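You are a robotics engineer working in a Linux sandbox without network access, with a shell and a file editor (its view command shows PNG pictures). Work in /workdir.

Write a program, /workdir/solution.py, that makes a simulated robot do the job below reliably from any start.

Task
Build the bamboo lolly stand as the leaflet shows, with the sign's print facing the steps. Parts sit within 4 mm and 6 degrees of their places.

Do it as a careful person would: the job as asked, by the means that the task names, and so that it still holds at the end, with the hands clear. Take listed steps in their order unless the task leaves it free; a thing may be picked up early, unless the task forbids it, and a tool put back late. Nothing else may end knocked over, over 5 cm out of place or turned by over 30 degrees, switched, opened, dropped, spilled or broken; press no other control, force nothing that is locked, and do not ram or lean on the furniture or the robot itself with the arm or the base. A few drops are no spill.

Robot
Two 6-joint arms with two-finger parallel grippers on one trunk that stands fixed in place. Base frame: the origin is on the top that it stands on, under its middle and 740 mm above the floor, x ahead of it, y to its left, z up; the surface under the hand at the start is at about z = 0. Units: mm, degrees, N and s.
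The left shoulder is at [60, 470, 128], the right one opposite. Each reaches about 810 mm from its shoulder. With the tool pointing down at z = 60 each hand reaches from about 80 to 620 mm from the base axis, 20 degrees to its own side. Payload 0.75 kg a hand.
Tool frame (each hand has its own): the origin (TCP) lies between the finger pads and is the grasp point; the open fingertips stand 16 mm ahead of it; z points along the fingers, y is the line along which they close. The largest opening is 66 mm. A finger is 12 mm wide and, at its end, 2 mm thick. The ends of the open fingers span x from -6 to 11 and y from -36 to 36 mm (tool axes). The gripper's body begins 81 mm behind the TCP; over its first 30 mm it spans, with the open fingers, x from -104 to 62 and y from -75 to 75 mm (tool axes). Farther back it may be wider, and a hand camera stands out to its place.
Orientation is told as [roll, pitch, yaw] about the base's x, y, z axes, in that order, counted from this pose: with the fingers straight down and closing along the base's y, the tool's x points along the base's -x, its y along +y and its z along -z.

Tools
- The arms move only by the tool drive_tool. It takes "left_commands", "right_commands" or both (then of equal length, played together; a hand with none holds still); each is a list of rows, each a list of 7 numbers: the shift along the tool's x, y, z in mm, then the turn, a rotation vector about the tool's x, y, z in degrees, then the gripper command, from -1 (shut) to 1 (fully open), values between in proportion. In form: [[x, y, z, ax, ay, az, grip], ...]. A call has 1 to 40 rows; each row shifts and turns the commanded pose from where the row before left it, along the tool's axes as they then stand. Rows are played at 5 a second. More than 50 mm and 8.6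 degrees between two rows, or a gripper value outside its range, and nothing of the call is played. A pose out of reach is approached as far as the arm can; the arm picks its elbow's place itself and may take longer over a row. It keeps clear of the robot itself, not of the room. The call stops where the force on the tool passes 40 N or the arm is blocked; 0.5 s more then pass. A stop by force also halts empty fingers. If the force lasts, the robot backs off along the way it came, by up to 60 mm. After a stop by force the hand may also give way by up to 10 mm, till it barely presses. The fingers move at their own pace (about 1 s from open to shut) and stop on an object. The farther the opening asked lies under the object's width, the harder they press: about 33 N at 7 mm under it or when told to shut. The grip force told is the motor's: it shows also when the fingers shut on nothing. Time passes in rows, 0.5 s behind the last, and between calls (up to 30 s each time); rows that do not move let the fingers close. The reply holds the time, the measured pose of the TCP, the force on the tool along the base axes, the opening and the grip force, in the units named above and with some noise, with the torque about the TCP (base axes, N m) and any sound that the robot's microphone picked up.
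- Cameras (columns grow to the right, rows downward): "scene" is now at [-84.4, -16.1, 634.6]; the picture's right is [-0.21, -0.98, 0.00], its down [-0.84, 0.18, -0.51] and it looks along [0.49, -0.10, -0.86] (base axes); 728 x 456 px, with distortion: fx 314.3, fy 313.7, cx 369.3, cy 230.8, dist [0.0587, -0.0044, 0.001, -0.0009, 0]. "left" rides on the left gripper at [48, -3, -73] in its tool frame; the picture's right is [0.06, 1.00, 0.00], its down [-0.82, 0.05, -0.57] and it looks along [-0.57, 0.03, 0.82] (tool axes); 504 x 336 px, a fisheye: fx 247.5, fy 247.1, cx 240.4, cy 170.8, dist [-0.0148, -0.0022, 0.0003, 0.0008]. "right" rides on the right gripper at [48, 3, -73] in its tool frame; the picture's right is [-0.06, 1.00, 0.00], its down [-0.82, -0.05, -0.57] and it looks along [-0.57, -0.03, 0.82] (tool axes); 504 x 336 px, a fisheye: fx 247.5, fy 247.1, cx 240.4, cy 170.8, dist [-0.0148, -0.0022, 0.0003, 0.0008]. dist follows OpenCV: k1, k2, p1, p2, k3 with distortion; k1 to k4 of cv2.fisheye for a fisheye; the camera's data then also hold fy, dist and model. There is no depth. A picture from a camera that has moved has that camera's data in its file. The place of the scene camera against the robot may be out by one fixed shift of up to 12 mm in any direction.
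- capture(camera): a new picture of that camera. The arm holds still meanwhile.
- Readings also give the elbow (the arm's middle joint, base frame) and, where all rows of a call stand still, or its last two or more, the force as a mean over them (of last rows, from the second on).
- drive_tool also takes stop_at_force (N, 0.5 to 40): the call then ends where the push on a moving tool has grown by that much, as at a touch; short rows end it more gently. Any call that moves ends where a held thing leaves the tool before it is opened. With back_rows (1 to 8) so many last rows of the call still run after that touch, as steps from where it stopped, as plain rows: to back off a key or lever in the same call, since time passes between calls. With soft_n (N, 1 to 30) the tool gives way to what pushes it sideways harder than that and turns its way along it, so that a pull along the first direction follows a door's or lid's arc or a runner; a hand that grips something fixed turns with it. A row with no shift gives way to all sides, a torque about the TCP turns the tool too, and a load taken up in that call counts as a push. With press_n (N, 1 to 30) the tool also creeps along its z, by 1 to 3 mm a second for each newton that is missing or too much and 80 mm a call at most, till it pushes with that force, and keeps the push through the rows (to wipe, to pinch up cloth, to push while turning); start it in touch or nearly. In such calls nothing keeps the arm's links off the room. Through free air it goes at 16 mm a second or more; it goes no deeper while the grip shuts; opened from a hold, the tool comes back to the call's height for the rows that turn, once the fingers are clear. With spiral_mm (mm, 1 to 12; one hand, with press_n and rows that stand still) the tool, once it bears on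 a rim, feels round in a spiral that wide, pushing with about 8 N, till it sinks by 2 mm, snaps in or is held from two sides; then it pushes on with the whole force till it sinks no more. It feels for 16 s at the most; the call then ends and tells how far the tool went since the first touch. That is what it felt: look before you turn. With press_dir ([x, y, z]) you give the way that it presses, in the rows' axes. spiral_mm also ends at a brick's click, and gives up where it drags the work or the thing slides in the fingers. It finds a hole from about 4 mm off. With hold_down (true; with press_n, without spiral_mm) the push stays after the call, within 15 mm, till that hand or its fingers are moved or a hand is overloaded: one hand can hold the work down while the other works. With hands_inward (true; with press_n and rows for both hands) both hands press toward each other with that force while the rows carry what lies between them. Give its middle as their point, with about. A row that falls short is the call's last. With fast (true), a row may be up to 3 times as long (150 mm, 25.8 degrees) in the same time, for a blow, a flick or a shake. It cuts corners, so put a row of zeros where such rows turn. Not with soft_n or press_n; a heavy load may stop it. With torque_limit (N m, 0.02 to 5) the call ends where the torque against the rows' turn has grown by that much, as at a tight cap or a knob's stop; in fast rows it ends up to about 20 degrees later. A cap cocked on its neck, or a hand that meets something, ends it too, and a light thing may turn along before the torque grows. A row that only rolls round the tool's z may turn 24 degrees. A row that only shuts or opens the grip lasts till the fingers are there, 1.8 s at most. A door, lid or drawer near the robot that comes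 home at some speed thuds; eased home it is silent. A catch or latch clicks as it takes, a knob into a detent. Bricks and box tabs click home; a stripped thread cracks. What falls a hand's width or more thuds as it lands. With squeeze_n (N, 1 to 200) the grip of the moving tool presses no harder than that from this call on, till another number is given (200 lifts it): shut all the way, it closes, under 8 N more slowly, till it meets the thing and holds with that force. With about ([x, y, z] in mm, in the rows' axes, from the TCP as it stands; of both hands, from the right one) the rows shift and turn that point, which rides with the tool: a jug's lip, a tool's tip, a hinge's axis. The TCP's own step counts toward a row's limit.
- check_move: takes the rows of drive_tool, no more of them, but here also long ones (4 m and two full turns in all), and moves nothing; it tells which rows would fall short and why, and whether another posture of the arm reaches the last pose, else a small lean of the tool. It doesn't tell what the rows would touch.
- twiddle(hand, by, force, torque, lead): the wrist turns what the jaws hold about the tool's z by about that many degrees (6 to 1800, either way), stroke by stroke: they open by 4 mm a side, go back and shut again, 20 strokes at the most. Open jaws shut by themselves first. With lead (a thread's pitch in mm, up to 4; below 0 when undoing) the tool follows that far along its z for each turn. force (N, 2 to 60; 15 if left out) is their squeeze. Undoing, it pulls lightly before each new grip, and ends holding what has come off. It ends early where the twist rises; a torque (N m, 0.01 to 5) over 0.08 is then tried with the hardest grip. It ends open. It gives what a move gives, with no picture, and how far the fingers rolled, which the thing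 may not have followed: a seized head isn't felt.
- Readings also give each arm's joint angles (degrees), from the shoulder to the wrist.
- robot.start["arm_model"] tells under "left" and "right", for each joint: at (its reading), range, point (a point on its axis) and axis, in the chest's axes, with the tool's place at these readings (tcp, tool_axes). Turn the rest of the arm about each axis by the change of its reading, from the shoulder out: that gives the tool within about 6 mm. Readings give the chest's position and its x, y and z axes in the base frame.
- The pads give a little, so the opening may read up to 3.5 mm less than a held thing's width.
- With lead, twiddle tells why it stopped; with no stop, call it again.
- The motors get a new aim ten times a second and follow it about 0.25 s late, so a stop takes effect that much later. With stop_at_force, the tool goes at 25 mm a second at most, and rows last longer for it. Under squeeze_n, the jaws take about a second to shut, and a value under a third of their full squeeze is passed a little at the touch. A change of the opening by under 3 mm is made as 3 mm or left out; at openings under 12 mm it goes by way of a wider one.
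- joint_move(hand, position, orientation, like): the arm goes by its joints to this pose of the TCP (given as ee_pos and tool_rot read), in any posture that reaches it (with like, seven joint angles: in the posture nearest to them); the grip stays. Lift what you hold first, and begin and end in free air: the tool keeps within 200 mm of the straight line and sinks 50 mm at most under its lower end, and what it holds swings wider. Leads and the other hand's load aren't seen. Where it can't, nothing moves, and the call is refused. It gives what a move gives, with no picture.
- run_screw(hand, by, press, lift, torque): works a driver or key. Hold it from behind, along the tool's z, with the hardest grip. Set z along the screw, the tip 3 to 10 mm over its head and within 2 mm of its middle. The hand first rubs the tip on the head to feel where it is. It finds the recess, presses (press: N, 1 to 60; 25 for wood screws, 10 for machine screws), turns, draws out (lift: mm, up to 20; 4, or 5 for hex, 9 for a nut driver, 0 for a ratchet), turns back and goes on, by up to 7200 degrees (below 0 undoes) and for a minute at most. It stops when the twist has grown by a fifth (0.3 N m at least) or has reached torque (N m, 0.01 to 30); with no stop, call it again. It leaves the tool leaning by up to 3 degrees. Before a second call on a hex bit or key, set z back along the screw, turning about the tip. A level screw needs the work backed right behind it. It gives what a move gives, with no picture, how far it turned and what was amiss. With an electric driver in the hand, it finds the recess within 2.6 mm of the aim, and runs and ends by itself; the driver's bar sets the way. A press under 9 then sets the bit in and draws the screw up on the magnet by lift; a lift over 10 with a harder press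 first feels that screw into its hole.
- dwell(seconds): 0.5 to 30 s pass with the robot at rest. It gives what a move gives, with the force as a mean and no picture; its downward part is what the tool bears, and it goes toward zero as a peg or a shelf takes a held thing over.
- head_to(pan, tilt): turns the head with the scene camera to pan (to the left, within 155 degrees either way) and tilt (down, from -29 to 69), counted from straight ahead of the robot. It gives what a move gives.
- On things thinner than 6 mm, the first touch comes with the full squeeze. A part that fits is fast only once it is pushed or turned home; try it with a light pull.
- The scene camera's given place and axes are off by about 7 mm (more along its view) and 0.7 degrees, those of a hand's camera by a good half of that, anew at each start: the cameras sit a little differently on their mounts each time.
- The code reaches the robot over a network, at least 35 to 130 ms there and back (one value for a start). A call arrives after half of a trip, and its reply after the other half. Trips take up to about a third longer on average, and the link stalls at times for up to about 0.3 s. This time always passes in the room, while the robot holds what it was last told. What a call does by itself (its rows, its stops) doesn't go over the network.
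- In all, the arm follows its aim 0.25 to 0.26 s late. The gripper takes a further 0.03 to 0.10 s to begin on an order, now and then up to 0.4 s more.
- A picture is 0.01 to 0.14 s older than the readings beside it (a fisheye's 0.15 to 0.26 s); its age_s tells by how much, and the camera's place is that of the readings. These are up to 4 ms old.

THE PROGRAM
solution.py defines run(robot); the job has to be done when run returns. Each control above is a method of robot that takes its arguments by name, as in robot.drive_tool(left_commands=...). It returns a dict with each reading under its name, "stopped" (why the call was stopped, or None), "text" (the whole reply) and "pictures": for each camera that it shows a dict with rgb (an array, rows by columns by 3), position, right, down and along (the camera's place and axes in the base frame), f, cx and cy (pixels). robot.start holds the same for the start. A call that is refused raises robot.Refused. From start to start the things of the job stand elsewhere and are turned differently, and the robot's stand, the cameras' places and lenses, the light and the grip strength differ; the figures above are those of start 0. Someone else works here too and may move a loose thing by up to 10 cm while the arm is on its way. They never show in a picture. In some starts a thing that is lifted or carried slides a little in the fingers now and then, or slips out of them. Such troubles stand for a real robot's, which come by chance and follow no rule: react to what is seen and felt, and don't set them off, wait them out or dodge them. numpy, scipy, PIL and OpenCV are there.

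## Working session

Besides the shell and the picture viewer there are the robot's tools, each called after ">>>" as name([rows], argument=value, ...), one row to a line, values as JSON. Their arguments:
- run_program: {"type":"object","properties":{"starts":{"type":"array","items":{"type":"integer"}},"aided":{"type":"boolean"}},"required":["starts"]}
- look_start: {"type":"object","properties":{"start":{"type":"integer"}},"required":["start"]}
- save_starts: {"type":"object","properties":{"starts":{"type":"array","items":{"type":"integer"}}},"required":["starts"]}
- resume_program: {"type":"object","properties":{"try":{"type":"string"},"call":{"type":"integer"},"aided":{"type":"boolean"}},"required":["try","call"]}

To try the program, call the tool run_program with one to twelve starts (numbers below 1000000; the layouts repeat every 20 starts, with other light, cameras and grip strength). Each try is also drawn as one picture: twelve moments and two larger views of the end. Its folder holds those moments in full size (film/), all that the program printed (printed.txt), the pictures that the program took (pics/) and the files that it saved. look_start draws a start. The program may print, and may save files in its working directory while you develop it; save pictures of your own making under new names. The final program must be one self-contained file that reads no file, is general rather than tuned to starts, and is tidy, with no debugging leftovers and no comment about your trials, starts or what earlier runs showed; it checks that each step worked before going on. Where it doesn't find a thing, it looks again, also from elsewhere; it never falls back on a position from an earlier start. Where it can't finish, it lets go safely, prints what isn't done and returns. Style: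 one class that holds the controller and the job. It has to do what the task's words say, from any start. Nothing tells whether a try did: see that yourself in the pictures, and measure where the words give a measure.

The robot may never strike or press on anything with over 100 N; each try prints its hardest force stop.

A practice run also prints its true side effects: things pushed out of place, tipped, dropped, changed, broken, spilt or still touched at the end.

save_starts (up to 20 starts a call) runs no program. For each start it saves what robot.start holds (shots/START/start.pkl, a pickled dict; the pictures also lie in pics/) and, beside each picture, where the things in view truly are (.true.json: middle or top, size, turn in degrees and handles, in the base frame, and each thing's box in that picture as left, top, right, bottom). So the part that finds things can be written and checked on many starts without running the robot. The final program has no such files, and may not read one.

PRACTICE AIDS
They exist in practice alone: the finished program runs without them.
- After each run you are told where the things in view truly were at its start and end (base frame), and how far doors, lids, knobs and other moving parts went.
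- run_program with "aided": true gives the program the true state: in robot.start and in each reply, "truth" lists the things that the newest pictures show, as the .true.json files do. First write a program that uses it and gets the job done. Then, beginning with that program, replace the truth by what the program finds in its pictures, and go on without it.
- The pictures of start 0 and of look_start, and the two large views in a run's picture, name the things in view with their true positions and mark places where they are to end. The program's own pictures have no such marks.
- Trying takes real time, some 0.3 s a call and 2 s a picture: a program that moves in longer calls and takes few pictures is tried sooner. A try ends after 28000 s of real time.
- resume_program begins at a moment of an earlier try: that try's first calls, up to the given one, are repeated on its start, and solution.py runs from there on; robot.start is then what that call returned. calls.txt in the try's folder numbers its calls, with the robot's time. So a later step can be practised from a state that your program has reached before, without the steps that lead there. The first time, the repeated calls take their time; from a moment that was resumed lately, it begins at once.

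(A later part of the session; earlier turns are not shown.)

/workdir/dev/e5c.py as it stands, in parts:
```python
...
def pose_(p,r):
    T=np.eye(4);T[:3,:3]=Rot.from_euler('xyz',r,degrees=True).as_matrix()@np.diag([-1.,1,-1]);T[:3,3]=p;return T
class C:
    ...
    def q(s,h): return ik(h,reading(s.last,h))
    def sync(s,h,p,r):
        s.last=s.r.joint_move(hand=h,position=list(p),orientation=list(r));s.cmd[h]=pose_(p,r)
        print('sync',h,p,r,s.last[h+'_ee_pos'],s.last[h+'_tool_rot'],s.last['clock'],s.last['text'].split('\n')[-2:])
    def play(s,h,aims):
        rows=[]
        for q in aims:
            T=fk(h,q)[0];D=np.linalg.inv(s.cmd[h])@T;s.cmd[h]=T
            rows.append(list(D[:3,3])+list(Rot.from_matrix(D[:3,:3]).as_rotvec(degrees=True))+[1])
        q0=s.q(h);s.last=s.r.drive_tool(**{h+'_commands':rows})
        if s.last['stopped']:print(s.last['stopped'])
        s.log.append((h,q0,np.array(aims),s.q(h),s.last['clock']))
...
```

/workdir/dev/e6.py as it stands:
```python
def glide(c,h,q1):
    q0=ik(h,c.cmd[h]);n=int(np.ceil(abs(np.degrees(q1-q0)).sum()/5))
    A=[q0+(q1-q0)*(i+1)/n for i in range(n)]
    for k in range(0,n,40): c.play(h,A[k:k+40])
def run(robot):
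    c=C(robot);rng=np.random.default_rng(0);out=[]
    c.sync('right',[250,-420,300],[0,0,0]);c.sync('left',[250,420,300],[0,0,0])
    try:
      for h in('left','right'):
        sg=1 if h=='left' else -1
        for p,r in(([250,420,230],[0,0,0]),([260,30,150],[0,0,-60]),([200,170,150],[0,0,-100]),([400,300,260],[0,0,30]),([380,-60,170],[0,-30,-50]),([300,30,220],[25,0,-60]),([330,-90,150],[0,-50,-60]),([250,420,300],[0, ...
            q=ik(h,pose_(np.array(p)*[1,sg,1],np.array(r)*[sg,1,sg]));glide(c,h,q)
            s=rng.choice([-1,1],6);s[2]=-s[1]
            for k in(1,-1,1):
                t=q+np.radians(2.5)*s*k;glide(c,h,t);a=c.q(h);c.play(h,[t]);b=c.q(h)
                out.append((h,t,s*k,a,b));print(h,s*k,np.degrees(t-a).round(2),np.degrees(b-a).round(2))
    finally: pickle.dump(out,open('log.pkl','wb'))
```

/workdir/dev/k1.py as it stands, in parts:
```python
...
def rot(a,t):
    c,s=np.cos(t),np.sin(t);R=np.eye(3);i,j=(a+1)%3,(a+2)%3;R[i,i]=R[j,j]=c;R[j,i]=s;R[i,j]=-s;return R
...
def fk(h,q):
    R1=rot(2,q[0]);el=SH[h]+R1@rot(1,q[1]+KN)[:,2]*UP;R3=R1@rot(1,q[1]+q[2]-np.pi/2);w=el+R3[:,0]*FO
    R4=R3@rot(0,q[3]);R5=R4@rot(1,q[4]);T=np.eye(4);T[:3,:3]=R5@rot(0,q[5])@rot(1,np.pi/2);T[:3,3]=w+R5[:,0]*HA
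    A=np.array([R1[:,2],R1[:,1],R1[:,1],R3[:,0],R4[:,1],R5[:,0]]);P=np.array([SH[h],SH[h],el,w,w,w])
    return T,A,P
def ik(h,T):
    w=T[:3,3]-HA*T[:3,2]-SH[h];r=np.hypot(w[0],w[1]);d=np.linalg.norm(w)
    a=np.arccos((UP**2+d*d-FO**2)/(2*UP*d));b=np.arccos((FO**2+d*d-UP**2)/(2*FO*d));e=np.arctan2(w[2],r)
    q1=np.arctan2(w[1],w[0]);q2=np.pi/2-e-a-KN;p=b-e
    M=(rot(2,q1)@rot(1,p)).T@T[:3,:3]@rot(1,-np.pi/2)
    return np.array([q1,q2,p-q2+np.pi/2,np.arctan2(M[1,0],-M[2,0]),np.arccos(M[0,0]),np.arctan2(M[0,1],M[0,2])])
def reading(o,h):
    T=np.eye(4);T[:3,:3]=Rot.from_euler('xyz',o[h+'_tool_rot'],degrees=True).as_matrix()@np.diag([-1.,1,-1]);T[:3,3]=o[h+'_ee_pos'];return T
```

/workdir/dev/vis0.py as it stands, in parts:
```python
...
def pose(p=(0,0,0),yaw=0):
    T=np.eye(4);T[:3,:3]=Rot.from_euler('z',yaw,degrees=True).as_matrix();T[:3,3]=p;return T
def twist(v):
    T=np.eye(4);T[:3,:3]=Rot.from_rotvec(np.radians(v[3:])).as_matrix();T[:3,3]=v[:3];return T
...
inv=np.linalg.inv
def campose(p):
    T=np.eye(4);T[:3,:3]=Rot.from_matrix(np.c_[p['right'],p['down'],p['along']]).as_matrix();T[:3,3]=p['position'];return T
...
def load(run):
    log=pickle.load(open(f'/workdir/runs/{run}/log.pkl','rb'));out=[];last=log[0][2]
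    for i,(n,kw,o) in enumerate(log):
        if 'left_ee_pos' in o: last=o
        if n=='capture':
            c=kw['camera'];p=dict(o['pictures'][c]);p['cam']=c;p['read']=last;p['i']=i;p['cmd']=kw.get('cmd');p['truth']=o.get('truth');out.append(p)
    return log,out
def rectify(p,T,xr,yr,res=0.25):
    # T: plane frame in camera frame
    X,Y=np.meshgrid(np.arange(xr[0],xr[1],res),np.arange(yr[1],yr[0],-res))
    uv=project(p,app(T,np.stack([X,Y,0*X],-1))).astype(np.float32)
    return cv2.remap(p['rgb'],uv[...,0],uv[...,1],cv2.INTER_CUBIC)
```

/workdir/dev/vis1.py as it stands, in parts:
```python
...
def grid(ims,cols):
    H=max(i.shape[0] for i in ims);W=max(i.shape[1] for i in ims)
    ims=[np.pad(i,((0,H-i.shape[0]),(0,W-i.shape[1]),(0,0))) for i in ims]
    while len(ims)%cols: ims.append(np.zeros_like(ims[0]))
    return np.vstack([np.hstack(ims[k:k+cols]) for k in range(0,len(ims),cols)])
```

>>> run_program(starts=[0,1,2], aided=true)

```text
start 0: the program ran to its end; ended at 230 s after 116 calls; force stops 0; side effects: none; picture: runs/008_start0/film.png
truly, at the start (base frame, mm): lolly stand base middle [321.0, -57.0, 12.0], turned 93.0 degrees; stepped side middle [307.0, 331.0, 57.0], turned -90.0 degrees; bamboo pole middle [414.0, 330.0, 80.0], turned -90.0 degrees; stepped side middle [306.0, 231.0, 57.0], turned -90.0 degrees; bamboo pole middle [413.0, 230.0, 80.0], turned -90.0 degrees; slotted rail middle [273.0, -396.0, 23.0], turned -79.0 degrees; slotted rail middle [334.0, -384.0, 23.0], turned -79.0 degrees; slotted rail middle [394.0, -372.0, 23.0], turned -79.0 degrees; price sign middle [452.0, -360.0, 48.0], turned -79.0 degrees; pole board middle [341.0, 280.0, 8.0], turned -90.0 degrees; lolly stand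 leaflet middle [616.0, -10.0, 133.0], turned -90.0 degrees; rail board middle [359.0, -379.0, 12.0], turned -79.0 degrees
truly, at the end (base frame, mm): lolly stand base middle [321.0, -57.0, 12.0], turned 93.0 degrees; stepped side middle [307.0, 331.0, 57.0], turned -90.0 degrees; bamboo pole middle [414.0, 330.0, 80.0], turned -90.0 degrees; stepped side middle [306.0, 231.0, 57.0], turned -90.0 degrees; bamboo pole middle [413.0, 230.0, 80.0], turned -90.0 degrees; slotted rail middle [273.0, -396.0, 23.0], turned -79.0 degrees; slotted rail middle [334.0, -384.0, 23.0], turned -79.0 degrees; slotted rail middle [394.0, -372.0, 23.0], turned -79.0 degrees; price sign middle [452.0, -360.0, 48.0], turned -79.0 degrees; rail board middle [359.0, -379.0, 12.0], turned -79.0 degrees; pole board middle [341.0, 280.0, 8.0], turned -90.0 degrees
  0.1   0.27] [-0.16 -0.03  0.03  0.16  0.24  0.  ]
right [-1  1 -1 -1 -1  1] [-0.54  0.4  -0.93  0.02 -0.24  0.08] [-0.32  0.08 -0.11  0.    0.03 -0.03]
right [ 1 -1  1  1  1 -1] [ 0.54 -1.25  0.2   0.22  0.16 -0.14] [ 0.08 -0.08  0.13  0.02  0.05 -0.02]
right [-1  1 -1 -1 -1  1] [ 0.18  0.27 -0.94 -0.34 -0.17  0.69] [-0.02  0.    0.   -0.23 -0.04  0.19]
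right [ 1  1 -1  1  1  1] [ 0.26 -0.1  -0.86  0.14  0.36  0.15] [ 0.03 -0.04  0.07 -0.01 -0.13  0.02]
right [-1 -1  1 -1 -1 -1] [-0.17 -2.55 -0.19 -0.11 -0.27  0.06] [-0.03 -0.09  0.17 -0.01 -0.18 -0.02]
right [ 1  1 -1  1  1  1] [ 0.27  0.26 -1.55  0.04  0.71  0.19] [-0.01  0.01 -0.04  0.1   0.01 -0.01]
right [ 1  1 -1 -1  1 -1] [ 0.3   0.02 -0.72 -0.17  0.14 -0.  ] [ 0.01  0.01 -0.03 -0.    0.02 -0.09]
right [-1 -1  1  1 -1  1] [ 0.02 -1.73 -0.04 -0.05 -0.26  0.52] [-0.02 -0.05  0.07 -0.   -0.03  0.07]
right [ 1  1 -1 -1  1 -1] [ 0.43  0.01 -0.61 -0.33  0.04 -0.13] [ 0.21  0.13 -0.15 -0.21  0.11 -0.04]
right [ 1  1 -1  1 -1 -1] [ 0.37  0.12 -1.07  0.07 -0.09  0.01] [ 0.03  0.05 -0.08 -0.    0.03  0.03]
right [-1 -1  1 -1  1  1] [-0.09 -1.95 -0.4  -0.14  0.77  0.29] [ 0.   -0.02  0.01 -0.05  0.1   0.09]
right [ 1  1 -1  1 -1 -1] [ 0.31 -0.13 -0.78  0.19 -0.29 -0.14] [-0.01  0.02 -0.05  0.1  -0.26 -0.2 ]
right [-1 -1  1  1 -1  1] [-0.08 -2.88 -0.15  0.18 -0.31  0.35] [-0.09 -0.04  0.04  0.17 -0.04  0.01]
right [ 1  1 -1 -1  1 -1] [ 0.4  -0.41 -0.57 -0.61 -0.05  0.25] [ 0.15  0.15 -0.22 -0.41  0.13  0.13]
right [-1 -1  1  1 -1  1] [-0.07 -2.84 -0.22 -0.2  -0.31  0.56] [-0.02 -0.05  0.09  0.06 -0.06  0.04]
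right [ 1 -1  1  1 -1 -1] [ 0.22 -2.77 -0.14 -0.   -0.19 -0.16] [ 0.02 -0.06  0.1  -0.   -0.07 -0.05]
right [-1  1 -1 -1  1  1] [-0.11 -0.1  -0.91 -0.34  0.15  0.43] [-0.04  0.05 -0.07  0.    0.05  0.04]
right [ 1 -1  1  1 -1 -1] [ 0.17 -2.47 -0.45 -0.09  0.03 -0.21] [ 0.   -0.04  0.02  0.1  -0.03 -0.08]
right [ 1  1 -1 -1  1 -1] [ 0.1  -0.3  -0.81  0.22  0.17 -0.37] [ 0.    0.03 -0.05 -0.03 -0.01 -0.25]
right [-1 -1  1  1 -1  1] [-0.12 -2.82  0.35 -0.2  -0.88  0.33] [-0.06 -0.03  0.05  0.45 -0.06 -0.39]
right [ 1  1 -1 -1  1 -1] [ 0.2  -0.18 -0.97 -0.22  0.04 -0.09] [ 0.04  0.04 -0.02 -0.12 -0.05 -0.14]
right [-1  1 -1 -1  1  1] [-0.    0.2  -0.73 -0.09  0.33  0.63] [ 0.05  0.04 -0.04 -0.09  0.04  0.13]
right [ 1 -1  1  1 -1 -1] [ 0.39 -1.39  0.37  0.13 -0.28 -0.06] [-0.01 -0.02  0.03  0.1  -0.03 -0.09]
right [-1  1 -1 -1  1  1] [ 0.25  0.17 -0.53 -0.08  0.17  0.79] [-0.04  0.06 -0.04 -0.1   0.01  0.03]

start 1: the program ran to its end; ended at 231 s after 116 calls; force stops 0; side effects: none; picture: runs/008_start1/film.png
truly, at the start (base frame, mm): lolly stand base middle [277.0, 56.0, 12.0], turned 88.0 degrees; stepped side middle [268.0, 433.0, 57.0], turned -104.0 degrees; bamboo pole middle [371.0, 407.0, 80.0], turned -104.0 degrees; stepped side middle [244.0, 336.0, 57.0], turned -104.0 degrees; bamboo pole middle [347.0, 310.0, 80.0], turned -104.0 degrees; slotted rail middle [212.0, -230.0, 23.0], turned -89.0 degrees; slotted rail middle [274.0, -229.0, 23.0], turned -89.0 degrees; slotted rail middle [336.0, -229.0, 23.0], turned -89.0 degrees; price sign middle [395.0, -228.0, 48.0], turned -89.0 degrees; rail board middle [300.0, -229.0, 12.0], turned -89.0 degrees; pole board middle [290.0, 376.0, 8.0], turned -104.0 degrees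; lolly stand leaflet middle [549.0, 42.0, 133.0], turned -91.0 degrees
truly, at the end (base frame, mm): lolly stand base middle [277.0, 56.0, 12.0], turned 88.0 degrees; stepped side middle [268.0, 433.0, 57.0], turned -104.0 degrees; bamboo pole middle [371.0, 407.0, 80.0], turned -104.0 degrees; stepped side middle [244.0, 336.0, 57.0], turned -104.0 degrees; bamboo pole middle [347.0, 310.0, 80.0], turned -104.0 degrees; slotted rail middle [212.0, -230.0, 23.0], turned -89.0 degrees; slotted rail middle [274.0, -229.0, 23.0], turned -89.0 degrees; slotted rail middle [336.0, -229.0, 23.0], turned -89.0 degrees; price sign middle [395.0, -228.0, 48.0], turned -89.0 degrees; pole board middle [290.0, 376.0, 8.0], turned -104.0 degrees; rail board middle [300.0, -229.0, 12.0], turned -89.0 degrees
  0.09  0.54] [-0.04  0.03  0.07  0.06  0.11  0.09]
right [-1  1 -1 -1 -1  1] [ 0.05  0.25 -0.78 -0.3  -0.23  0.37] [-0.07 -0.02 -0.04 -0.03 -0.04  0.03]
right [ 1 -1  1  1  1 -1] [ 0.07 -0.98  0.03  0.4   0.43 -0.29] [-0.09  0.01 -0.03  0.14  0.2  -0.08]
right [-1  1 -1 -1 -1  1] [ 0.44  0.13 -0.81 -0.24 -0.2   0.56] [ 0.17  0.03 -0.07 -0.23  0.01  0.27]
right [ 1  1 -1  1  1  1] [ 0.18 -0.5  -0.53  0.09  0.03  0.17] [ 0.01  0.04 -0.12  0.    0.08  0.01]
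right [-1 -1  1 -1 -1 -1] [-0.02 -2.42 -0.03 -0.29 -0.27 -0.27] [-0.1  -0.01  0.01 -0.   -0.01 -0.1 ]
right [ 1  1 -1  1  1  1] [ 0.11  0.09 -1.31  0.15  0.62  0.21] [ 0.02  0.21 -0.29  0.03  0.28  0.03]
right [ 1  1 -1 -1  1 -1] [ 0.29 -0.29 -0.43 -0.27 -0.04  0.11] [ 0.    0.1  -0.12  0.    0.02  0.  ]
right [-1 -1  1  1 -1  1] [-0.25 -1.49 -0.07  0.25 -0.16  0.16] [-0.01 -0.02  0.02 -0.   -0.01  0.09]
right [ 1  1 -1 -1  1 -1] [ 0.41 -0.03 -0.78 -0.38  0.21  0.25] [-0.01  0.02 -0.04 -0.    0.02 -0.01]
right [ 1  1 -1  1 -1 -1] [ 0.28 -0.36 -0.4   0.13 -0.36 -0.18] [-0.    0.14 -0.16  0.    0.03 -0.  ]
right [-1 -1  1 -1  1  1] [-0.13 -1.94  0.2  -0.04  0.22  0.48] [-0.05 -0.09  0.07  0.    0.02  0.05]
right [ 1  1 -1  1 -1 -1] [ 0.21 -0.45 -0.33  0.31 -0.58 -0.13] [ 0.04  0.09 -0.1   0.06 -0.07 -0.05]
right [-1 -1  1  1 -1  1] [-0.06 -2.8  -0.06  0.18 -0.37  0.22] [-0.05 -0.04 -0.01  0.09  0.02 -0.  ]
right [ 1  1 -1 -1  1 -1] [ 0.37 -0.45 -0.96 -0.43  0.45  0.08] [ 0.05  0.14 -0.27 -0.06  0.24 -0.04]
right [-1 -1  1  1 -1  1] [-0.05 -2.7  -0.16 -0.02 -0.22  0.16] [ 0.   -0.1   0.15 -0.06 -0.05  0.13]
right [ 1 -1  1  1 -1 -1] [ 0.32 -2.12 -0.84  0.02  0.27 -0.24] [ 0.02 -0.   -0.02  0.1   0.04 -0.19]
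right [-1  1 -1 -1  1  1] [-0.15 -0.58 -0.3  -0.32  0.01  0.46] [-0.03  0.04 -0.1  -0.01  0.03 -0.05]
right [ 1 -1  1  1 -1 -1] [ 0.31 -2.83  0.33 -0.17 -0.41 -0.22] [ 0.11 -0.37  0.63  0.01 -0.41 -0.03]
right [ 1  1 -1 -1  1 -1] [ 0.36 -0.06 -1.51 -0.43  0.78  0.06] [ 0.09  0.11 -0.19 -0.07  0.07 -0.08]
right [-1 -1  1  1 -1  1] [-0.07 -2.62  0.07  0.26 -0.54 -0.04] [-0.1  -0.14  0.1   0.62 -0.14 -0.47]
right [ 1  1 -1 -1  1 -1] [ 0.12 -0.31 -1.08  0.61  0.41 -0.96] [-0.02  0.08 -0.1   0.22 -0.01 -0.28]
right [-1  1 -1 -1  1  1] [-0.2  -0.02 -0.62 -0.21  0.14  0.11] [-0.06  0.03 -0.08  0.    0.05  0.03]
right [ 1 -1  1  1 -1 -1] [ 0.63 -1.07  0.05  0.06 -0.09  0.47] [ 0.04 -0.02  0.03 -0.   -0.02  0.04]
right [-1  1 -1 -1  1  1] [-0.08 -0.09 -0.61  0.07  0.34  0.49] [-0.13  0.13 -0.15 -0.06  0.15  0.15]

start 2: the program ran to its end; ended at 223 s after 116 calls; force stops 0; side effects: none; picture: runs/008_start2/film.png
truly, at the start (base frame, mm): lolly stand base middle [325.0, -49.0, 12.0], turned -85.0 degrees; stepped side middle [260.0, 307.0, 57.0], turned -91.0 degrees; bamboo pole middle [367.0, 305.0, 80.0], turned -91.0 degrees; stepped side middle [258.0, 207.0, 57.0], turned -91.0 degrees; bamboo pole middle [365.0, 205.0, 80.0], turned -91.0 degrees; slotted rail middle [213.0, -338.0, 23.0], turned -91.0 degrees; slotted rail middle [275.0, -340.0, 23.0], turned -91.0 degrees; slotted rail middle [337.0, -341.0, 23.0], turned -91.0 degrees; price sign middle [396.0, -342.0, 48.0], turned -91.0 degrees; rail board middle [301.0, -340.0, 12.0], turned -91.0 degrees; lolly stand leaflet middle [576.0, -80.0, 133.0], turned -92.0 degrees; pole board middle [294.0, 256.0, 8.0], turned -91.0 degrees
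truly, at the end (base frame, mm): lolly stand base middle [325.0, -49.0, 12.0], turned -85.0 degrees; stepped side middle [260.0, 307.0, 57.0], turned -91.0 degrees; bamboo pole middle [367.0, 305.0, 80.0], turned -91.0 degrees; stepped side middle [258.0, 207.0, 57.0], turned -91.0 degrees; bamboo pole middle [365.0, 205.0, 80.0], turned -91.0 degrees; slotted rail middle [213.0, -338.0, 23.0], turned -91.0 degrees; slotted rail middle [275.0, -340.0, 23.0], turned -91.0 degrees; slotted rail middle [337.0, -341.0, 23.0], turned -91.0 degrees; price sign middle [396.0, -342.0, 48.0], turned -91.0 degrees; rail board middle [301.0, -340.0, 12.0], turned -91.0 degrees; pole board middle [294.0, 256.0, 8.0], turned -91.0 degrees
  0.19  0.14] [-0.36 -0.03  0.06  0.28  0.14  0.03]
right [-1  1 -1 -1 -1  1] [-0.14  0.09 -1.03 -0.03 -0.34  0.07] [-0.02 -0.01 -0.03 -0.03 -0.06 -0.01]
right [ 1 -1  1  1  1 -1] [ 0.21 -1.01  0.08  0.29  0.32 -0.07] [-0.05 -0.11  0.09  0.09  0.   -0.14]
right [-1  1 -1 -1 -1  1] [ 0.28  0.19 -0.79 -0.27 -0.37  0.7 ] [-0.05  0.03 -0.05 -0.03 -0.07  0.05]
right [ 1  1 -1  1  1  1] [ 0.12 -0.18 -1.11  0.21  0.47  0.12] [-0.02  0.01 -0.    0.21  0.07 -0.03]
right [-1 -1  1 -1 -1 -1] [ 0.05 -2.64  0.52 -0.3  -0.68  0.21] [-0.03 -0.02  0.03 -0.   -0.01 -0.03]
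right [ 1  1 -1  1  1  1] [ 0.16 -0.18 -1.24  0.31  0.49  0.26] [ 0.01  0.11 -0.2   0.01  0.18  0.02]
right [ 1  1 -1 -1  1 -1] [ 0.45 -0.04 -0.75 -0.26  0.16 -0.13] [ 0.2  -0.01 -0.02 -0.21  0.12 -0.05]
right [-1 -1  1  1 -1  1] [ 0.02 -1.39  0.03  0.13 -0.2   0.36] [-0.04  0.02  0.    0.09  0.04 -0.07]
right [ 1  1 -1 -1  1 -1] [ 0.56  0.02 -0.99 -0.35  0.14  0.09] [ 0.1   0.05 -0.09 -0.06  0.12  0.01]
right [ 1  1 -1  1 -1 -1] [ 0.44 -0.54 -0.28  0.06 -0.72 -0.03] [ 0.06  0.03 -0.08 -0.08 -0.01  0.06]
right [-1 -1  1 -1  1  1] [ 0.18 -2.05  0.53 -0.26 -0.02  0.49] [-0.03 -0.01  0.   -0.05  0.1   0.06]
right [ 1  1 -1  1 -1 -1] [ 0.28 -0.31 -0.6   0.34 -0.68  0.04] [-0.01  0.12 -0.21  0.12 -0.07 -0.1 ]
right [-1 -1  1  1 -1  1] [ 0.1  -2.53  0.27 -0.04 -0.55  0.7 ] [-0.05  0.01  0.31 -0.04 -0.33  0.26]
right [ 1  1 -1 -1  1 -1] [ 0.37 -0.41 -0.87 -0.2   0.18 -0.09] [-0.01  0.01 -0.    0.05 -0.03 -0.12]
right [-1 -1  1  1 -1  1] [ 0.   -2.79  0.42  0.1  -0.56  0.53] [-0.04 -0.04  0.1   0.08 -0.08  0.02]
right [ 1 -1  1  1 -1 -1] [ 0.23 -2.53  0.06 -0.05 -0.21 -0.14] [ 0.03 -0.13  0.22  0.   -0.11 -0.03]
right [-1  1 -1 -1  1  1] [-0.   -0.62 -0.21 -0.41  0.05  0.59] [ 0.02  0.03 -0.05 -0.1   0.04 -0.02]
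right [ 1 -1  1  1 -1 -1] [ 0.23 -2.74  0.37 -0.05 -0.43 -0.16] [-0.01 -0.02  0.01  0.1  -0.    0.  ]
right [ 1  1 -1 -1  1 -1] [ 0.17 -0.31 -1.2  -0.08  0.4  -0.14] [-0.03  0.   -0.03  0.22 -0.01 -0.29]
right [-1 -1  1  1 -1  1] [-0.04 -2.33 -0.14 -0.53 -0.44  0.81] [-0.08 -0.07  0.18  0.24 -0.15 -0.14]
right [ 1  1 -1 -1  1 -1] [ 0.17 -0.15 -0.96 -0.17 -0.11 -0.09] [-0.02  0.05 -0.08  0.21  0.   -0.27]
right [-1  1 -1 -1  1  1] [ 0.09  0.22 -0.63 -0.15  0.02  0.52] [-0.04 -0.03 -0.04 -0.03 -0.02  0.06]
right [ 1 -1  1  1 -1 -1] [ 0.9  -1.07  0.41  0.05 -0.45  0.72] [-0.01 -0.11  0.11  0.08 -0.12 -0.1 ]
right [-1  1 -1 -1  1  1] [-0.03 -0.02 -0.71 -0.16  0.34  0.37] [ 0.05  0.06 -0.06 -0.09  0.04  0.12]
```

```bash
cd /workdir/dev && cat > t11.py <<'E'
from k1 import *
D=[]
for n in range(3):
    for h,t,s,a,b in pickle.load(open(f'../runs/008_start{n}/log.pkl','rb')):
        T,A,P=fk(h,t);c=T[:3,3]-110*T[:3,2]
        M=[(1,(P[1]+P[2])/2,.8),(2,(P[2]+P[3])/2,.75),(4,c,.8)]
        g=np.array([sum(A[j]@np.cross(c-P[j],[0,0,-9.81*m])/1000 for l,c,m in M if l>=j) for j in range(6)])
        D.append((n,h,t,s,np.degrees(t-a),g,np.vstack([np.radians(np.cross(A,T[:3,3]-P)).T,A.T])))
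L=np.array([d[4] for d in D]);S=np.array([d[3] for d in D]);G=np.array([d[5] for d in D]);R=np.zeros_like(L)
for j in range(6):
    X=np.c_[np.ones(len(L)),S[:,j],G[:,j],S[:,j]*abs(G[:,j])];c=np.linalg.lstsq(X,L[:,j],rcond=1e-6)[0];R[:,j]=L[:,j]-X@c
    print(j,c,'res',R[:,j].std().round(3),'g',G[:,j].min().round(2),G[:,j].max().round(2))
E=np.array([d[6]@r for d,r in zip(D,R)]);E=np.array([np.r_[rot(2,-d[2][0])@e[:3],rot(2,-d[2][0])@e[3:]] for d,e in zip(D,E)])
print('cart',E.std(0));print(np.corrcoef(E.T).round(2))
for n in range(3):
  for h in('left','right'):
    m=np.array([d[0]==n and d[1]==h for d in D]);print(n,h,'mean',R[m].mean(0),'dir',(R*S)[m].mean(0),'cart',E[m].mean(0)[:3],E[m].std(0)[:3])
E
python t11.py
```

```text
0 [0.09  0.173 0.    0.   ] res 0.165 g 0.0 0.0
1 [-0.243  0.479 -0.166  0.102] res 0.181 g 1.21 8.17
2 [ 1.174 -0.018 -0.433  0.142] res 0.267 g 3.3 3.84
3 [-0.047  0.149 -0.612  0.051] res 0.186 g -0.32 0.31
4 [-0.058  0.279 -0.156  0.16 ] res 0.203 g -0.06 0.55
5 [0.08  0.209 0.    0.   ] res 0.241 g 0.0 0.0
cart [0.652 0.786 1.027 0.137 0.187 0.135]
[[ 1.    0.01  0.04 -0.06 -0.14  0.06]
 [ 0.01  1.   -0.22  0.01  0.15  0.05]
 [ 0.04 -0.22  1.    0.08 -0.59 -0.04]
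 [-0.06  0.01  0.08  1.   -0.02 -0.18]
 [-0.14  0.15 -0.59 -0.02  1.   -0.04]
 [ 0.06  0.05 -0.04 -0.18 -0.04  1.  ]]
0 left mean [-0.056 -0.058  0.11   0.037 -0.099 -0.102] dir [ 0.015  0.033  0.02  -0.033 -0.056  0.038] cart [-0.006 -0.339 -0.08 ] [0.498 0.565 0.882]
0 right mean [ 0.03   0.037 -0.113  0.005  0.063  0.087] dir [ 0.015  0.085 -0.053 -0.052 -0.042  0.041] cart [0.118 0.093 0.34 ] [0.606 0.649 1.058]
1 left mean [-0.01   0.073 -0.044 -0.01   0.016 -0.072] dir [ 0.016 -0.052  0.026  0.015  0.071 -0.023] cart [ 0.184 -0.14  -0.285] [0.562 0.54  0.766]
1 right mean [ 0.026 -0.013 -0.041  0.053  0.092  0.004] dir [-0.008 -0.106 -0.109  0.001 -0.021 -0.015] cart [-0.168  0.184  0.212] [0.69  0.642 0.494]
2 left mean [-0.084 -0.038  0.041 -0.088 -0.014 -0.076] dir [-0.015  0.124  0.06   0.086  0.015 -0.053] cart [-0.146 -0.736  0.03 ] [0.778 0.799 0.995]
2 right mean [ 0.095 -0.001  0.047  0.002 -0.058  0.158] dir [-0.023 -0.084  0.056 -0.017  0.034  0.011] cart [ 0.116  0.548 -0.259] [0.654 0.792 1.516]
```

```bash
cd /workdir/dev && python - <<'E'
s=open('e6.py').read()
s=s.replace("c.play(h,[t]);b=c.q(h)","w=t+np.radians([0,0,0,0,0,1.5]);c.play(h,[w,t,w,t]);b=c.q(h)").replace(";print(h,s*k,np.degrees(t-a).round(2),np.degrees(b-a).round(2))","")
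open('e6b.py','w').write(s)
E
cat k1.py e5c.py e6b.py > ../solution.py
```

```text
(no output)
```

>>> run_program(starts=[0], aided=true)

```text
start 0: the program ran to its end; ended at 260 s after 116 calls; force stops 0; side effects: none; picture: runs/009_start0/film.png
truly, at the start (base frame, mm): lolly stand base middle [321.0, -57.0, 12.0], turned 93.0 degrees; stepped side middle [307.0, 331.0, 57.0], turned -90.0 degrees; bamboo pole middle [414.0, 330.0, 80.0], turned -90.0 degrees; stepped side middle [306.0, 231.0, 57.0], turned -90.0 degrees; bamboo pole middle [413.0, 230.0, 80.0], turned -90.0 degrees; slotted rail middle [273.0, -396.0, 23.0], turned -79.0 degrees; slotted rail middle [334.0, -384.0, 23.0], turned -79.0 degrees; slotted rail middle [394.0, -372.0, 23.0], turned -79.0 degrees; price sign middle [452.0, -360.0, 48.0], turned -79.0 degrees; pole board middle [341.0, 280.0, 8.0], turned -90.0 degrees; lolly stand leaflet middle [616.0, -10.0, 133.0], turned -90.0 degrees; rail board middle [359.0, -379.0, 12.0], turned -79.0 degrees
truly, at the end (base frame, mm): lolly stand base middle [321.0, -57.0, 12.0], turned 93.0 degrees; stepped side middle [307.0, 331.0, 57.0], turned -90.0 degrees; bamboo pole middle [414.0, 330.0, 80.0], turned -90.0 degrees; stepped side middle [306.0, 231.0, 57.0], turned -90.0 degrees; bamboo pole middle [413.0, 230.0, 80.0], turned -90.0 degrees; slotted rail middle [273.0, -396.0, 23.0], turned -79.0 degrees; slotted rail middle [334.0, -384.0, 23.0], turned -79.0 degrees; slotted rail middle [394.0, -372.0, 23.0], turned -79.0 degrees; price sign middle [452.0, -360.0, 48.0], turned -79.0 degrees; rail board middle [359.0, -379.0, 12.0], turned -79.0 degrees; pole board middle [341.0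, 280.0, 8.0], turned -90.0 degrees
sync right [250, -420, 300] [0, 0, 0] [252.5, -417.6, 296.8] [-0.4, 1.1, 0.1] 1.5 ['chest axes: [[1.0, -0.0001, 0.0], [0.0001, 1.0, 0.0], [0.0, 0.0, 1.0]]', 'head pan, tilt: [-12.0, 59.6]']
sync left [250, 420, 300] [0, 0, 0] [254.6, 417.6, 297.0] [0.2, 0.7, 0.1] 3.3 ['chest axes: [[1.0, 0.0001, 0.0], [-0.0001, 1.0, 0.0], [0.0, 0.0, 1.0]]', 'head pan, tilt: [-12.0, 59.6]']
```

```bash
cd /workdir/dev && sed -e 's/range(3):/range(1):/; s/008_start/009_start/; s/t-a/t-b/' t11.py > t11b.py && python t11b.py
```

```text
0 [0.078 0.059 0.    0.   ] res 0.117 g 0.0 0.0
1 [-0.187  0.418 -0.184  0.088] res 0.121 g 1.21 8.17
2 [ 0.215  0.642 -0.156 -0.132] res 0.226 g 3.3 3.84
3 [-0.036  0.034 -0.513 -0.123] res 0.119 g -0.32 0.31
4 [-0.038  0.056 -0.226  0.027] res 0.152 g -0.06 0.55
5 [-0.232  0.002  0.     0.   ] res 0.207 g 0.0 0.0
cart [0.537 0.471 0.783 0.114 0.131 0.165]
[[ 1.   -0.1   0.38  0.03 -0.33 -0.04]
 [-0.1   1.   -0.18 -0.23  0.28  0.53]
 [ 0.38 -0.18  1.    0.3  -0.57 -0.24]
 [ 0.03 -0.23  0.3   1.   -0.17 -0.18]
 [-0.33  0.28 -0.57 -0.17  1.    0.27]
 [-0.04  0.53 -0.24 -0.18  0.27  1.  ]]
0 left mean [-0.028 -0.005  0.04   0.002 -0.019 -0.05 ] dir [-0.004 -0.022  0.043  0.011 -0.004  0.007] cart [-0.011 -0.252 -0.057] [0.526 0.445 0.852]
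0 right mean [ 0.028  0.005 -0.04  -0.002  0.019  0.05 ] dir [ 0.004  0.022 -0.043 -0.011  0.004 -0.007] cart [0.051 0.162 0.09 ] [0.545 0.401 0.7  ]
```

```bash
cd /workdir/dev && cat > e7.py <<'E'
def model(h,q):
    T,A,P=fk(h,q);c=T[:3,3]-110*T[:3,2]
    M=[(1,(P[1]+P[2])/2,.8),(2,(P[2]+P[3])/2,.75),(4,c,.8)]
    g=np.array([sum(A[j]@np.cross(c-P[j],[0,0,-9.81*m])/1000 for l,c,m in M if l>=j) for j in range(6)])
    sag=np.array([.08,-.19,0,-.04,-.04,0])+g*[0,-.184,-.1,-.5,-.22,0]
    return np.radians(sag),np.radians(np.array([.06,.42,.18,.04,.06,.1])+abs(g)*[0,.088,0,0,0,0])
def move(s,h,T,wig,nw,relax,learn):
    q0=s.q(h);q1=ik(h,T);d=q1-q0;n=int(np.ceil(np.linalg.norm(T[:3,3]-fk(h,q0)[0][:3,3])/8))
    sag,fr=model(h,q1);lead=fr*np.clip(d/np.radians(.1),-1,1)
    A=[q0+d*(i+1)/n+lead for i in range(n)]+[q1+lead]*nw+[q1+lead*.3]*relax
    A=[a+sag+s.b+np.radians([0,0,0,0,0,wig*(-1)**(len(A)-i)*(i<len(A)-1)]) for i,a in enumerate(A)]
    s.play(h,A);e=q1-s.q(h);s.b+=learn*e
    M=reading(s.last,h);tip=np.array([0,0,60,1.]);u=(M@tip-T@tip)[:3]
    return rot(2,-q1[0])@u
def run(robot):
    c=C(robot);rng=np.random.default_rng(0)
    c.sync('right',[250,-420,300],[0,0,0])
    try:
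      for p,r in(([260,30,120],[0,0,-60]),([380,-60,130],[0,-30,-50])):
        h='left';c.sync(h,np.array(p)+[0,0,50.],r)
        for par in((0,2,2,.4),(.4,2,2,.4),(.8,2,2,.4),(.8,3,0,.4),(.8,2,2,0)):
            c.b=np.zeros(6);R=[]
            for cyc in range(3):
                P=np.array(p)+np.r_[rng.uniform(-5,5,2),0];E=[move(c,h,pose_(P+[0,0,40],r),*par)]
                P=P+np.r_[rng.uniform(-2,2,2),0]
                for z in(10,10,6,2,-6): E.append(move(c,h,pose_(P+[0,0,z],r),*par))
                R.append(E)
            R=np.array(R);print(par,'rms',np.sqrt((R**2).mean(0)).round(1).tolist(),'all',np.sqrt((R[:,2:]**2).mean((0,1))).round(2),np.degrees(c.b).round(2))
    finally: pickle.dump(c.log,open('log.pkl','wb'))
E
sed -i "s/^        print('sync'.*$//" e5c.py; cat k1.py e5c.py e7.py > ../solution.py
```

```text
(no output)
```

>>> run_program(starts=[0], aided=true)

```text
start 0: the program ran to its end; ended at 341 s after 183 calls; force stops 0; side effects: none; picture: runs/010_start0/film.png
truly, at the start (base frame, mm): lolly stand base middle [321.0, -57.0, 12.0], turned 93.0 degrees; stepped side middle [307.0, 331.0, 57.0], turned -90.0 degrees; bamboo pole middle [414.0, 330.0, 80.0], turned -90.0 degrees; stepped side middle [306.0, 231.0, 57.0], turned -90.0 degrees; bamboo pole middle [413.0, 230.0, 80.0], turned -90.0 degrees; slotted rail middle [273.0, -396.0, 23.0], turned -79.0 degrees; slotted rail middle [334.0, -384.0, 23.0], turned -79.0 degrees; slotted rail middle [394.0, -372.0, 23.0], turned -79.0 degrees; price sign middle [452.0, -360.0, 48.0], turned -79.0 degrees; pole board middle [341.0, 280.0, 8.0], turned -90.0 degrees; lolly stand leaflet middle [616.0, -10.0, 133.0], turned -90.0 degrees; rail board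 middle [359.0, -379.0, 12.0], turned -79.0 degrees
truly, at the end (base frame, mm): lolly stand base middle [321.0, -57.0, 12.0], turned 93.0 degrees; stepped side middle [307.0, 331.0, 57.0], turned -90.0 degrees; bamboo pole middle [414.0, 330.0, 80.0], turned -90.0 degrees; stepped side middle [306.0, 231.0, 57.0], turned -90.0 degrees; bamboo pole middle [413.0, 230.0, 80.0], turned -90.0 degrees; slotted rail middle [273.0, -396.0, 23.0], turned -79.0 degrees; slotted rail middle [334.0, -384.0, 23.0], turned -79.0 degrees; slotted rail middle [394.0, -372.0, 23.0], turned -79.0 degrees; price sign middle [452.0, -360.0, 48.0], turned -79.0 degrees; lolly stand leaflet middle [616.0, -10.0, 133.0], turned -90.0 degrees; rail board middle [359.0, -379.0, 12.0], turned -79.0 degrees; pole board middle [341.0, 280.0, 8.0], turned -90.0 degrees
(0, 2, 2, 0.4) rms [[0.8, 0.6, 3.0], [1.2, 0.2, 1.6], [0.8, 0.4, 1.0], [0.6, 0.2, 1.1], [0.9, 0.4, 1.3], [1.2, 0.3, 1.3]] all [0.91 0.33 1.18] [-0.15  0.33 -0.07  0.17  0.04 -0.13]
(0.4, 2, 2, 0.4) rms [[1.5, 0.3, 2.9], [0.4, 0.3, 2.1], [0.9, 0.2, 0.9], [0.9, 0.2, 1.6], [1.1, 0.5, 1.3], [1.3, 0.6, 1.2]] all [1.06 0.41 1.26] [-0.1   0.23 -0.01  0.07 -0.06 -0.11]
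(0.8, 2, 2, 0.4) rms [[1.8, 0.8, 1.9], [0.7, 1.0, 0.9], [0.3, 0.6, 0.7], [0.6, 0.3, 1.2], [0.3, 0.5, 1.3], [0.5, 0.5, 0.6]] all [0.44 0.5  0.99] [-0.11  0.29 -0.21 -0.02  0.12 -0.19]
(0.8, 3, 0, 0.4) rms [[0.5, 0.8, 0.8], [0.6, 0.6, 1.2], [0.6, 0.6, 0.7], [0.7, 0.6, 0.5], [0.5, 0.1, 1.8], [0.4, 0.3, 0.7]] all [0.56 0.46 1.08] [-0.09  0.16 -0.13 -0.02  0.17 -0.09]
(0.8, 2, 2, 0) rms [[0.7, 0.5, 1.4], [0.6, 0.7, 1.5], [0.5, 0.2, 1.4], [0.5, 0.7, 0.9], [0.3, 0.6, 1.4], [0.1, 0.8, 1.2]] all [0.38 0.63 1.24] [0. 0. 0. 0. 0. 0.]
(0, 2, 2, 0.4) rms [[1.2, 1.1, 3.8], [0.8, 1.2, 1.7], [0.5, 0.8, 2.1], [0.9, 0.4, 1.6], [0.6, 1.0, 0.3], [0.7, 0.4, 2.1]] all [0.7  0.72 1.67] [-0.07  0.13 -0.01  0.04 -0.04 -0.04]
(0.4, 2, 2, 0.4) rms [[0.9, 1.0, 1.5], [1.0, 0.8, 2.6], [0.7, 0.7, 1.3], [0.7, 0.4, 0.6], [1.5, 0.4, 1.4], [1.0, 0.5, 0.9]] all [1.   0.5  1.09] [-0.11  0.27 -0.13  0.26 -0.05 -0.32]
(0.8, 2, 2, 0.4) rms [[1.1, 1.1, 1.6], [0.7, 1.2, 2.2], [0.8, 0.3, 0.7], [1.1, 0.5, 2.2], [0.7, 0.9, 1.3], [0.9, 0.7, 1.0]] all [0.87 0.62 1.41] [-0.11  0.03  0.22  0.15 -0.1  -0.35]
(0.8, 3, 0, 0.4) rms [[1.0, 1.3, 1.7], [0.9, 0.4, 2.3], [0.1, 0.5, 0.7], [0.4, 0.4, 0.9], [0.4, 0.9, 0.5], [0.4, 0.4, 1.2]] all [0.35 0.61 0.89] [-0.02  0.01  0.2  -0.05 -0.14  0.  ]
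(0.8, 2, 2, 0) rms [[0.8, 0.8, 1.3], [0.2, 0.7, 1.1], [1.3, 0.7, 1.0], [1.0, 0.6, 1.5], [0.6, 0.2, 2.2], [0.6, 0.3, 2.0]] all [0.93 0.46 1.73] [0. 0. 0. 0. 0. 0.]
```

```bash
cd /workdir
cd dev && python - <<'E'
from vis1 import *
import json
ims=[]
for n in (0,3,8,9,15,12):
    st=pickle.load(open(f'../shots/{n}/start.pkl','rb'))
    t=[t for t in json.load(open(f'../shots/{n}/pics/000_scene.true.json'))['things'] if 'leaflet' in t['name']][0];print(t)
    for c in('scene','right' if n%2 else 'left'):
        p=st['pictures'][c];L=pose([*t['centre'][:2],0],t['yaw'])@twist([0,-96,0,0,0,0])@twist([0,0,0,54,0,0])
        ims.append(rectify(p,inv(campose(p))@L,(-260,260),(-60,360),1.3)[:,:,::-1])
cv2.imwrite('m1.png',grid(ims,4))
E
```

```text
{'name': 'lolly stand leaflet', 'centre': [616.0, -10.0, 133.0], 'size': [420.0, 193.0, 265.0], 'yaw': -90.0, 'tilt': 0, 'foot_top_z': [0.0, 265.0], 'box': [194, 3, 392, 169]}
{'name': 'lolly stand leaflet', 'centre': [557.0, -96.0, 133.0], 'size': [420.0, 193.0, 265.0], 'yaw': -87.0, 'tilt': 0, 'foot_top_z': [0.0, 265.0], 'box': [309, -2, 536, 164]}
{'name': 'lolly stand leaflet', 'centre': [572.0, -13.0, 133.0], 'size': [420.0, 193.0, 265.0], 'yaw': -88.0, 'tilt': 0, 'foot_top_z': [0.0, 265.0], 'box': [217, -4, 421, 147]}
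{'name': 'lolly stand leaflet', 'centre': [597.0, -30.0, 133.0], 'size': [420.0, 193.0, 265.0], 'yaw': -90.0, 'tilt': 0, 'foot_top_z': [0.0, 265.0], 'box': [324, 92, 497, 220]}
{'name': 'lolly stand leaflet', 'centre': [603.0, 3.0, 133.0], 'size': [420.0, 193.0, 265.0], 'yaw': -97.0, 'tilt': 0, 'foot_top_z': [0.0, 265.0], 'box': [256, 149, 411, 256]}
{'name': 'lolly stand leaflet', 'centre': [627.0, 65.0, 133.0], 'size': [420.0, 193.0, 265.0], 'yaw': -90.0, 'tilt': 0, 'foot_top_z': [0.0, 265.0], 'box': [314, 76, 471, 198]}
```

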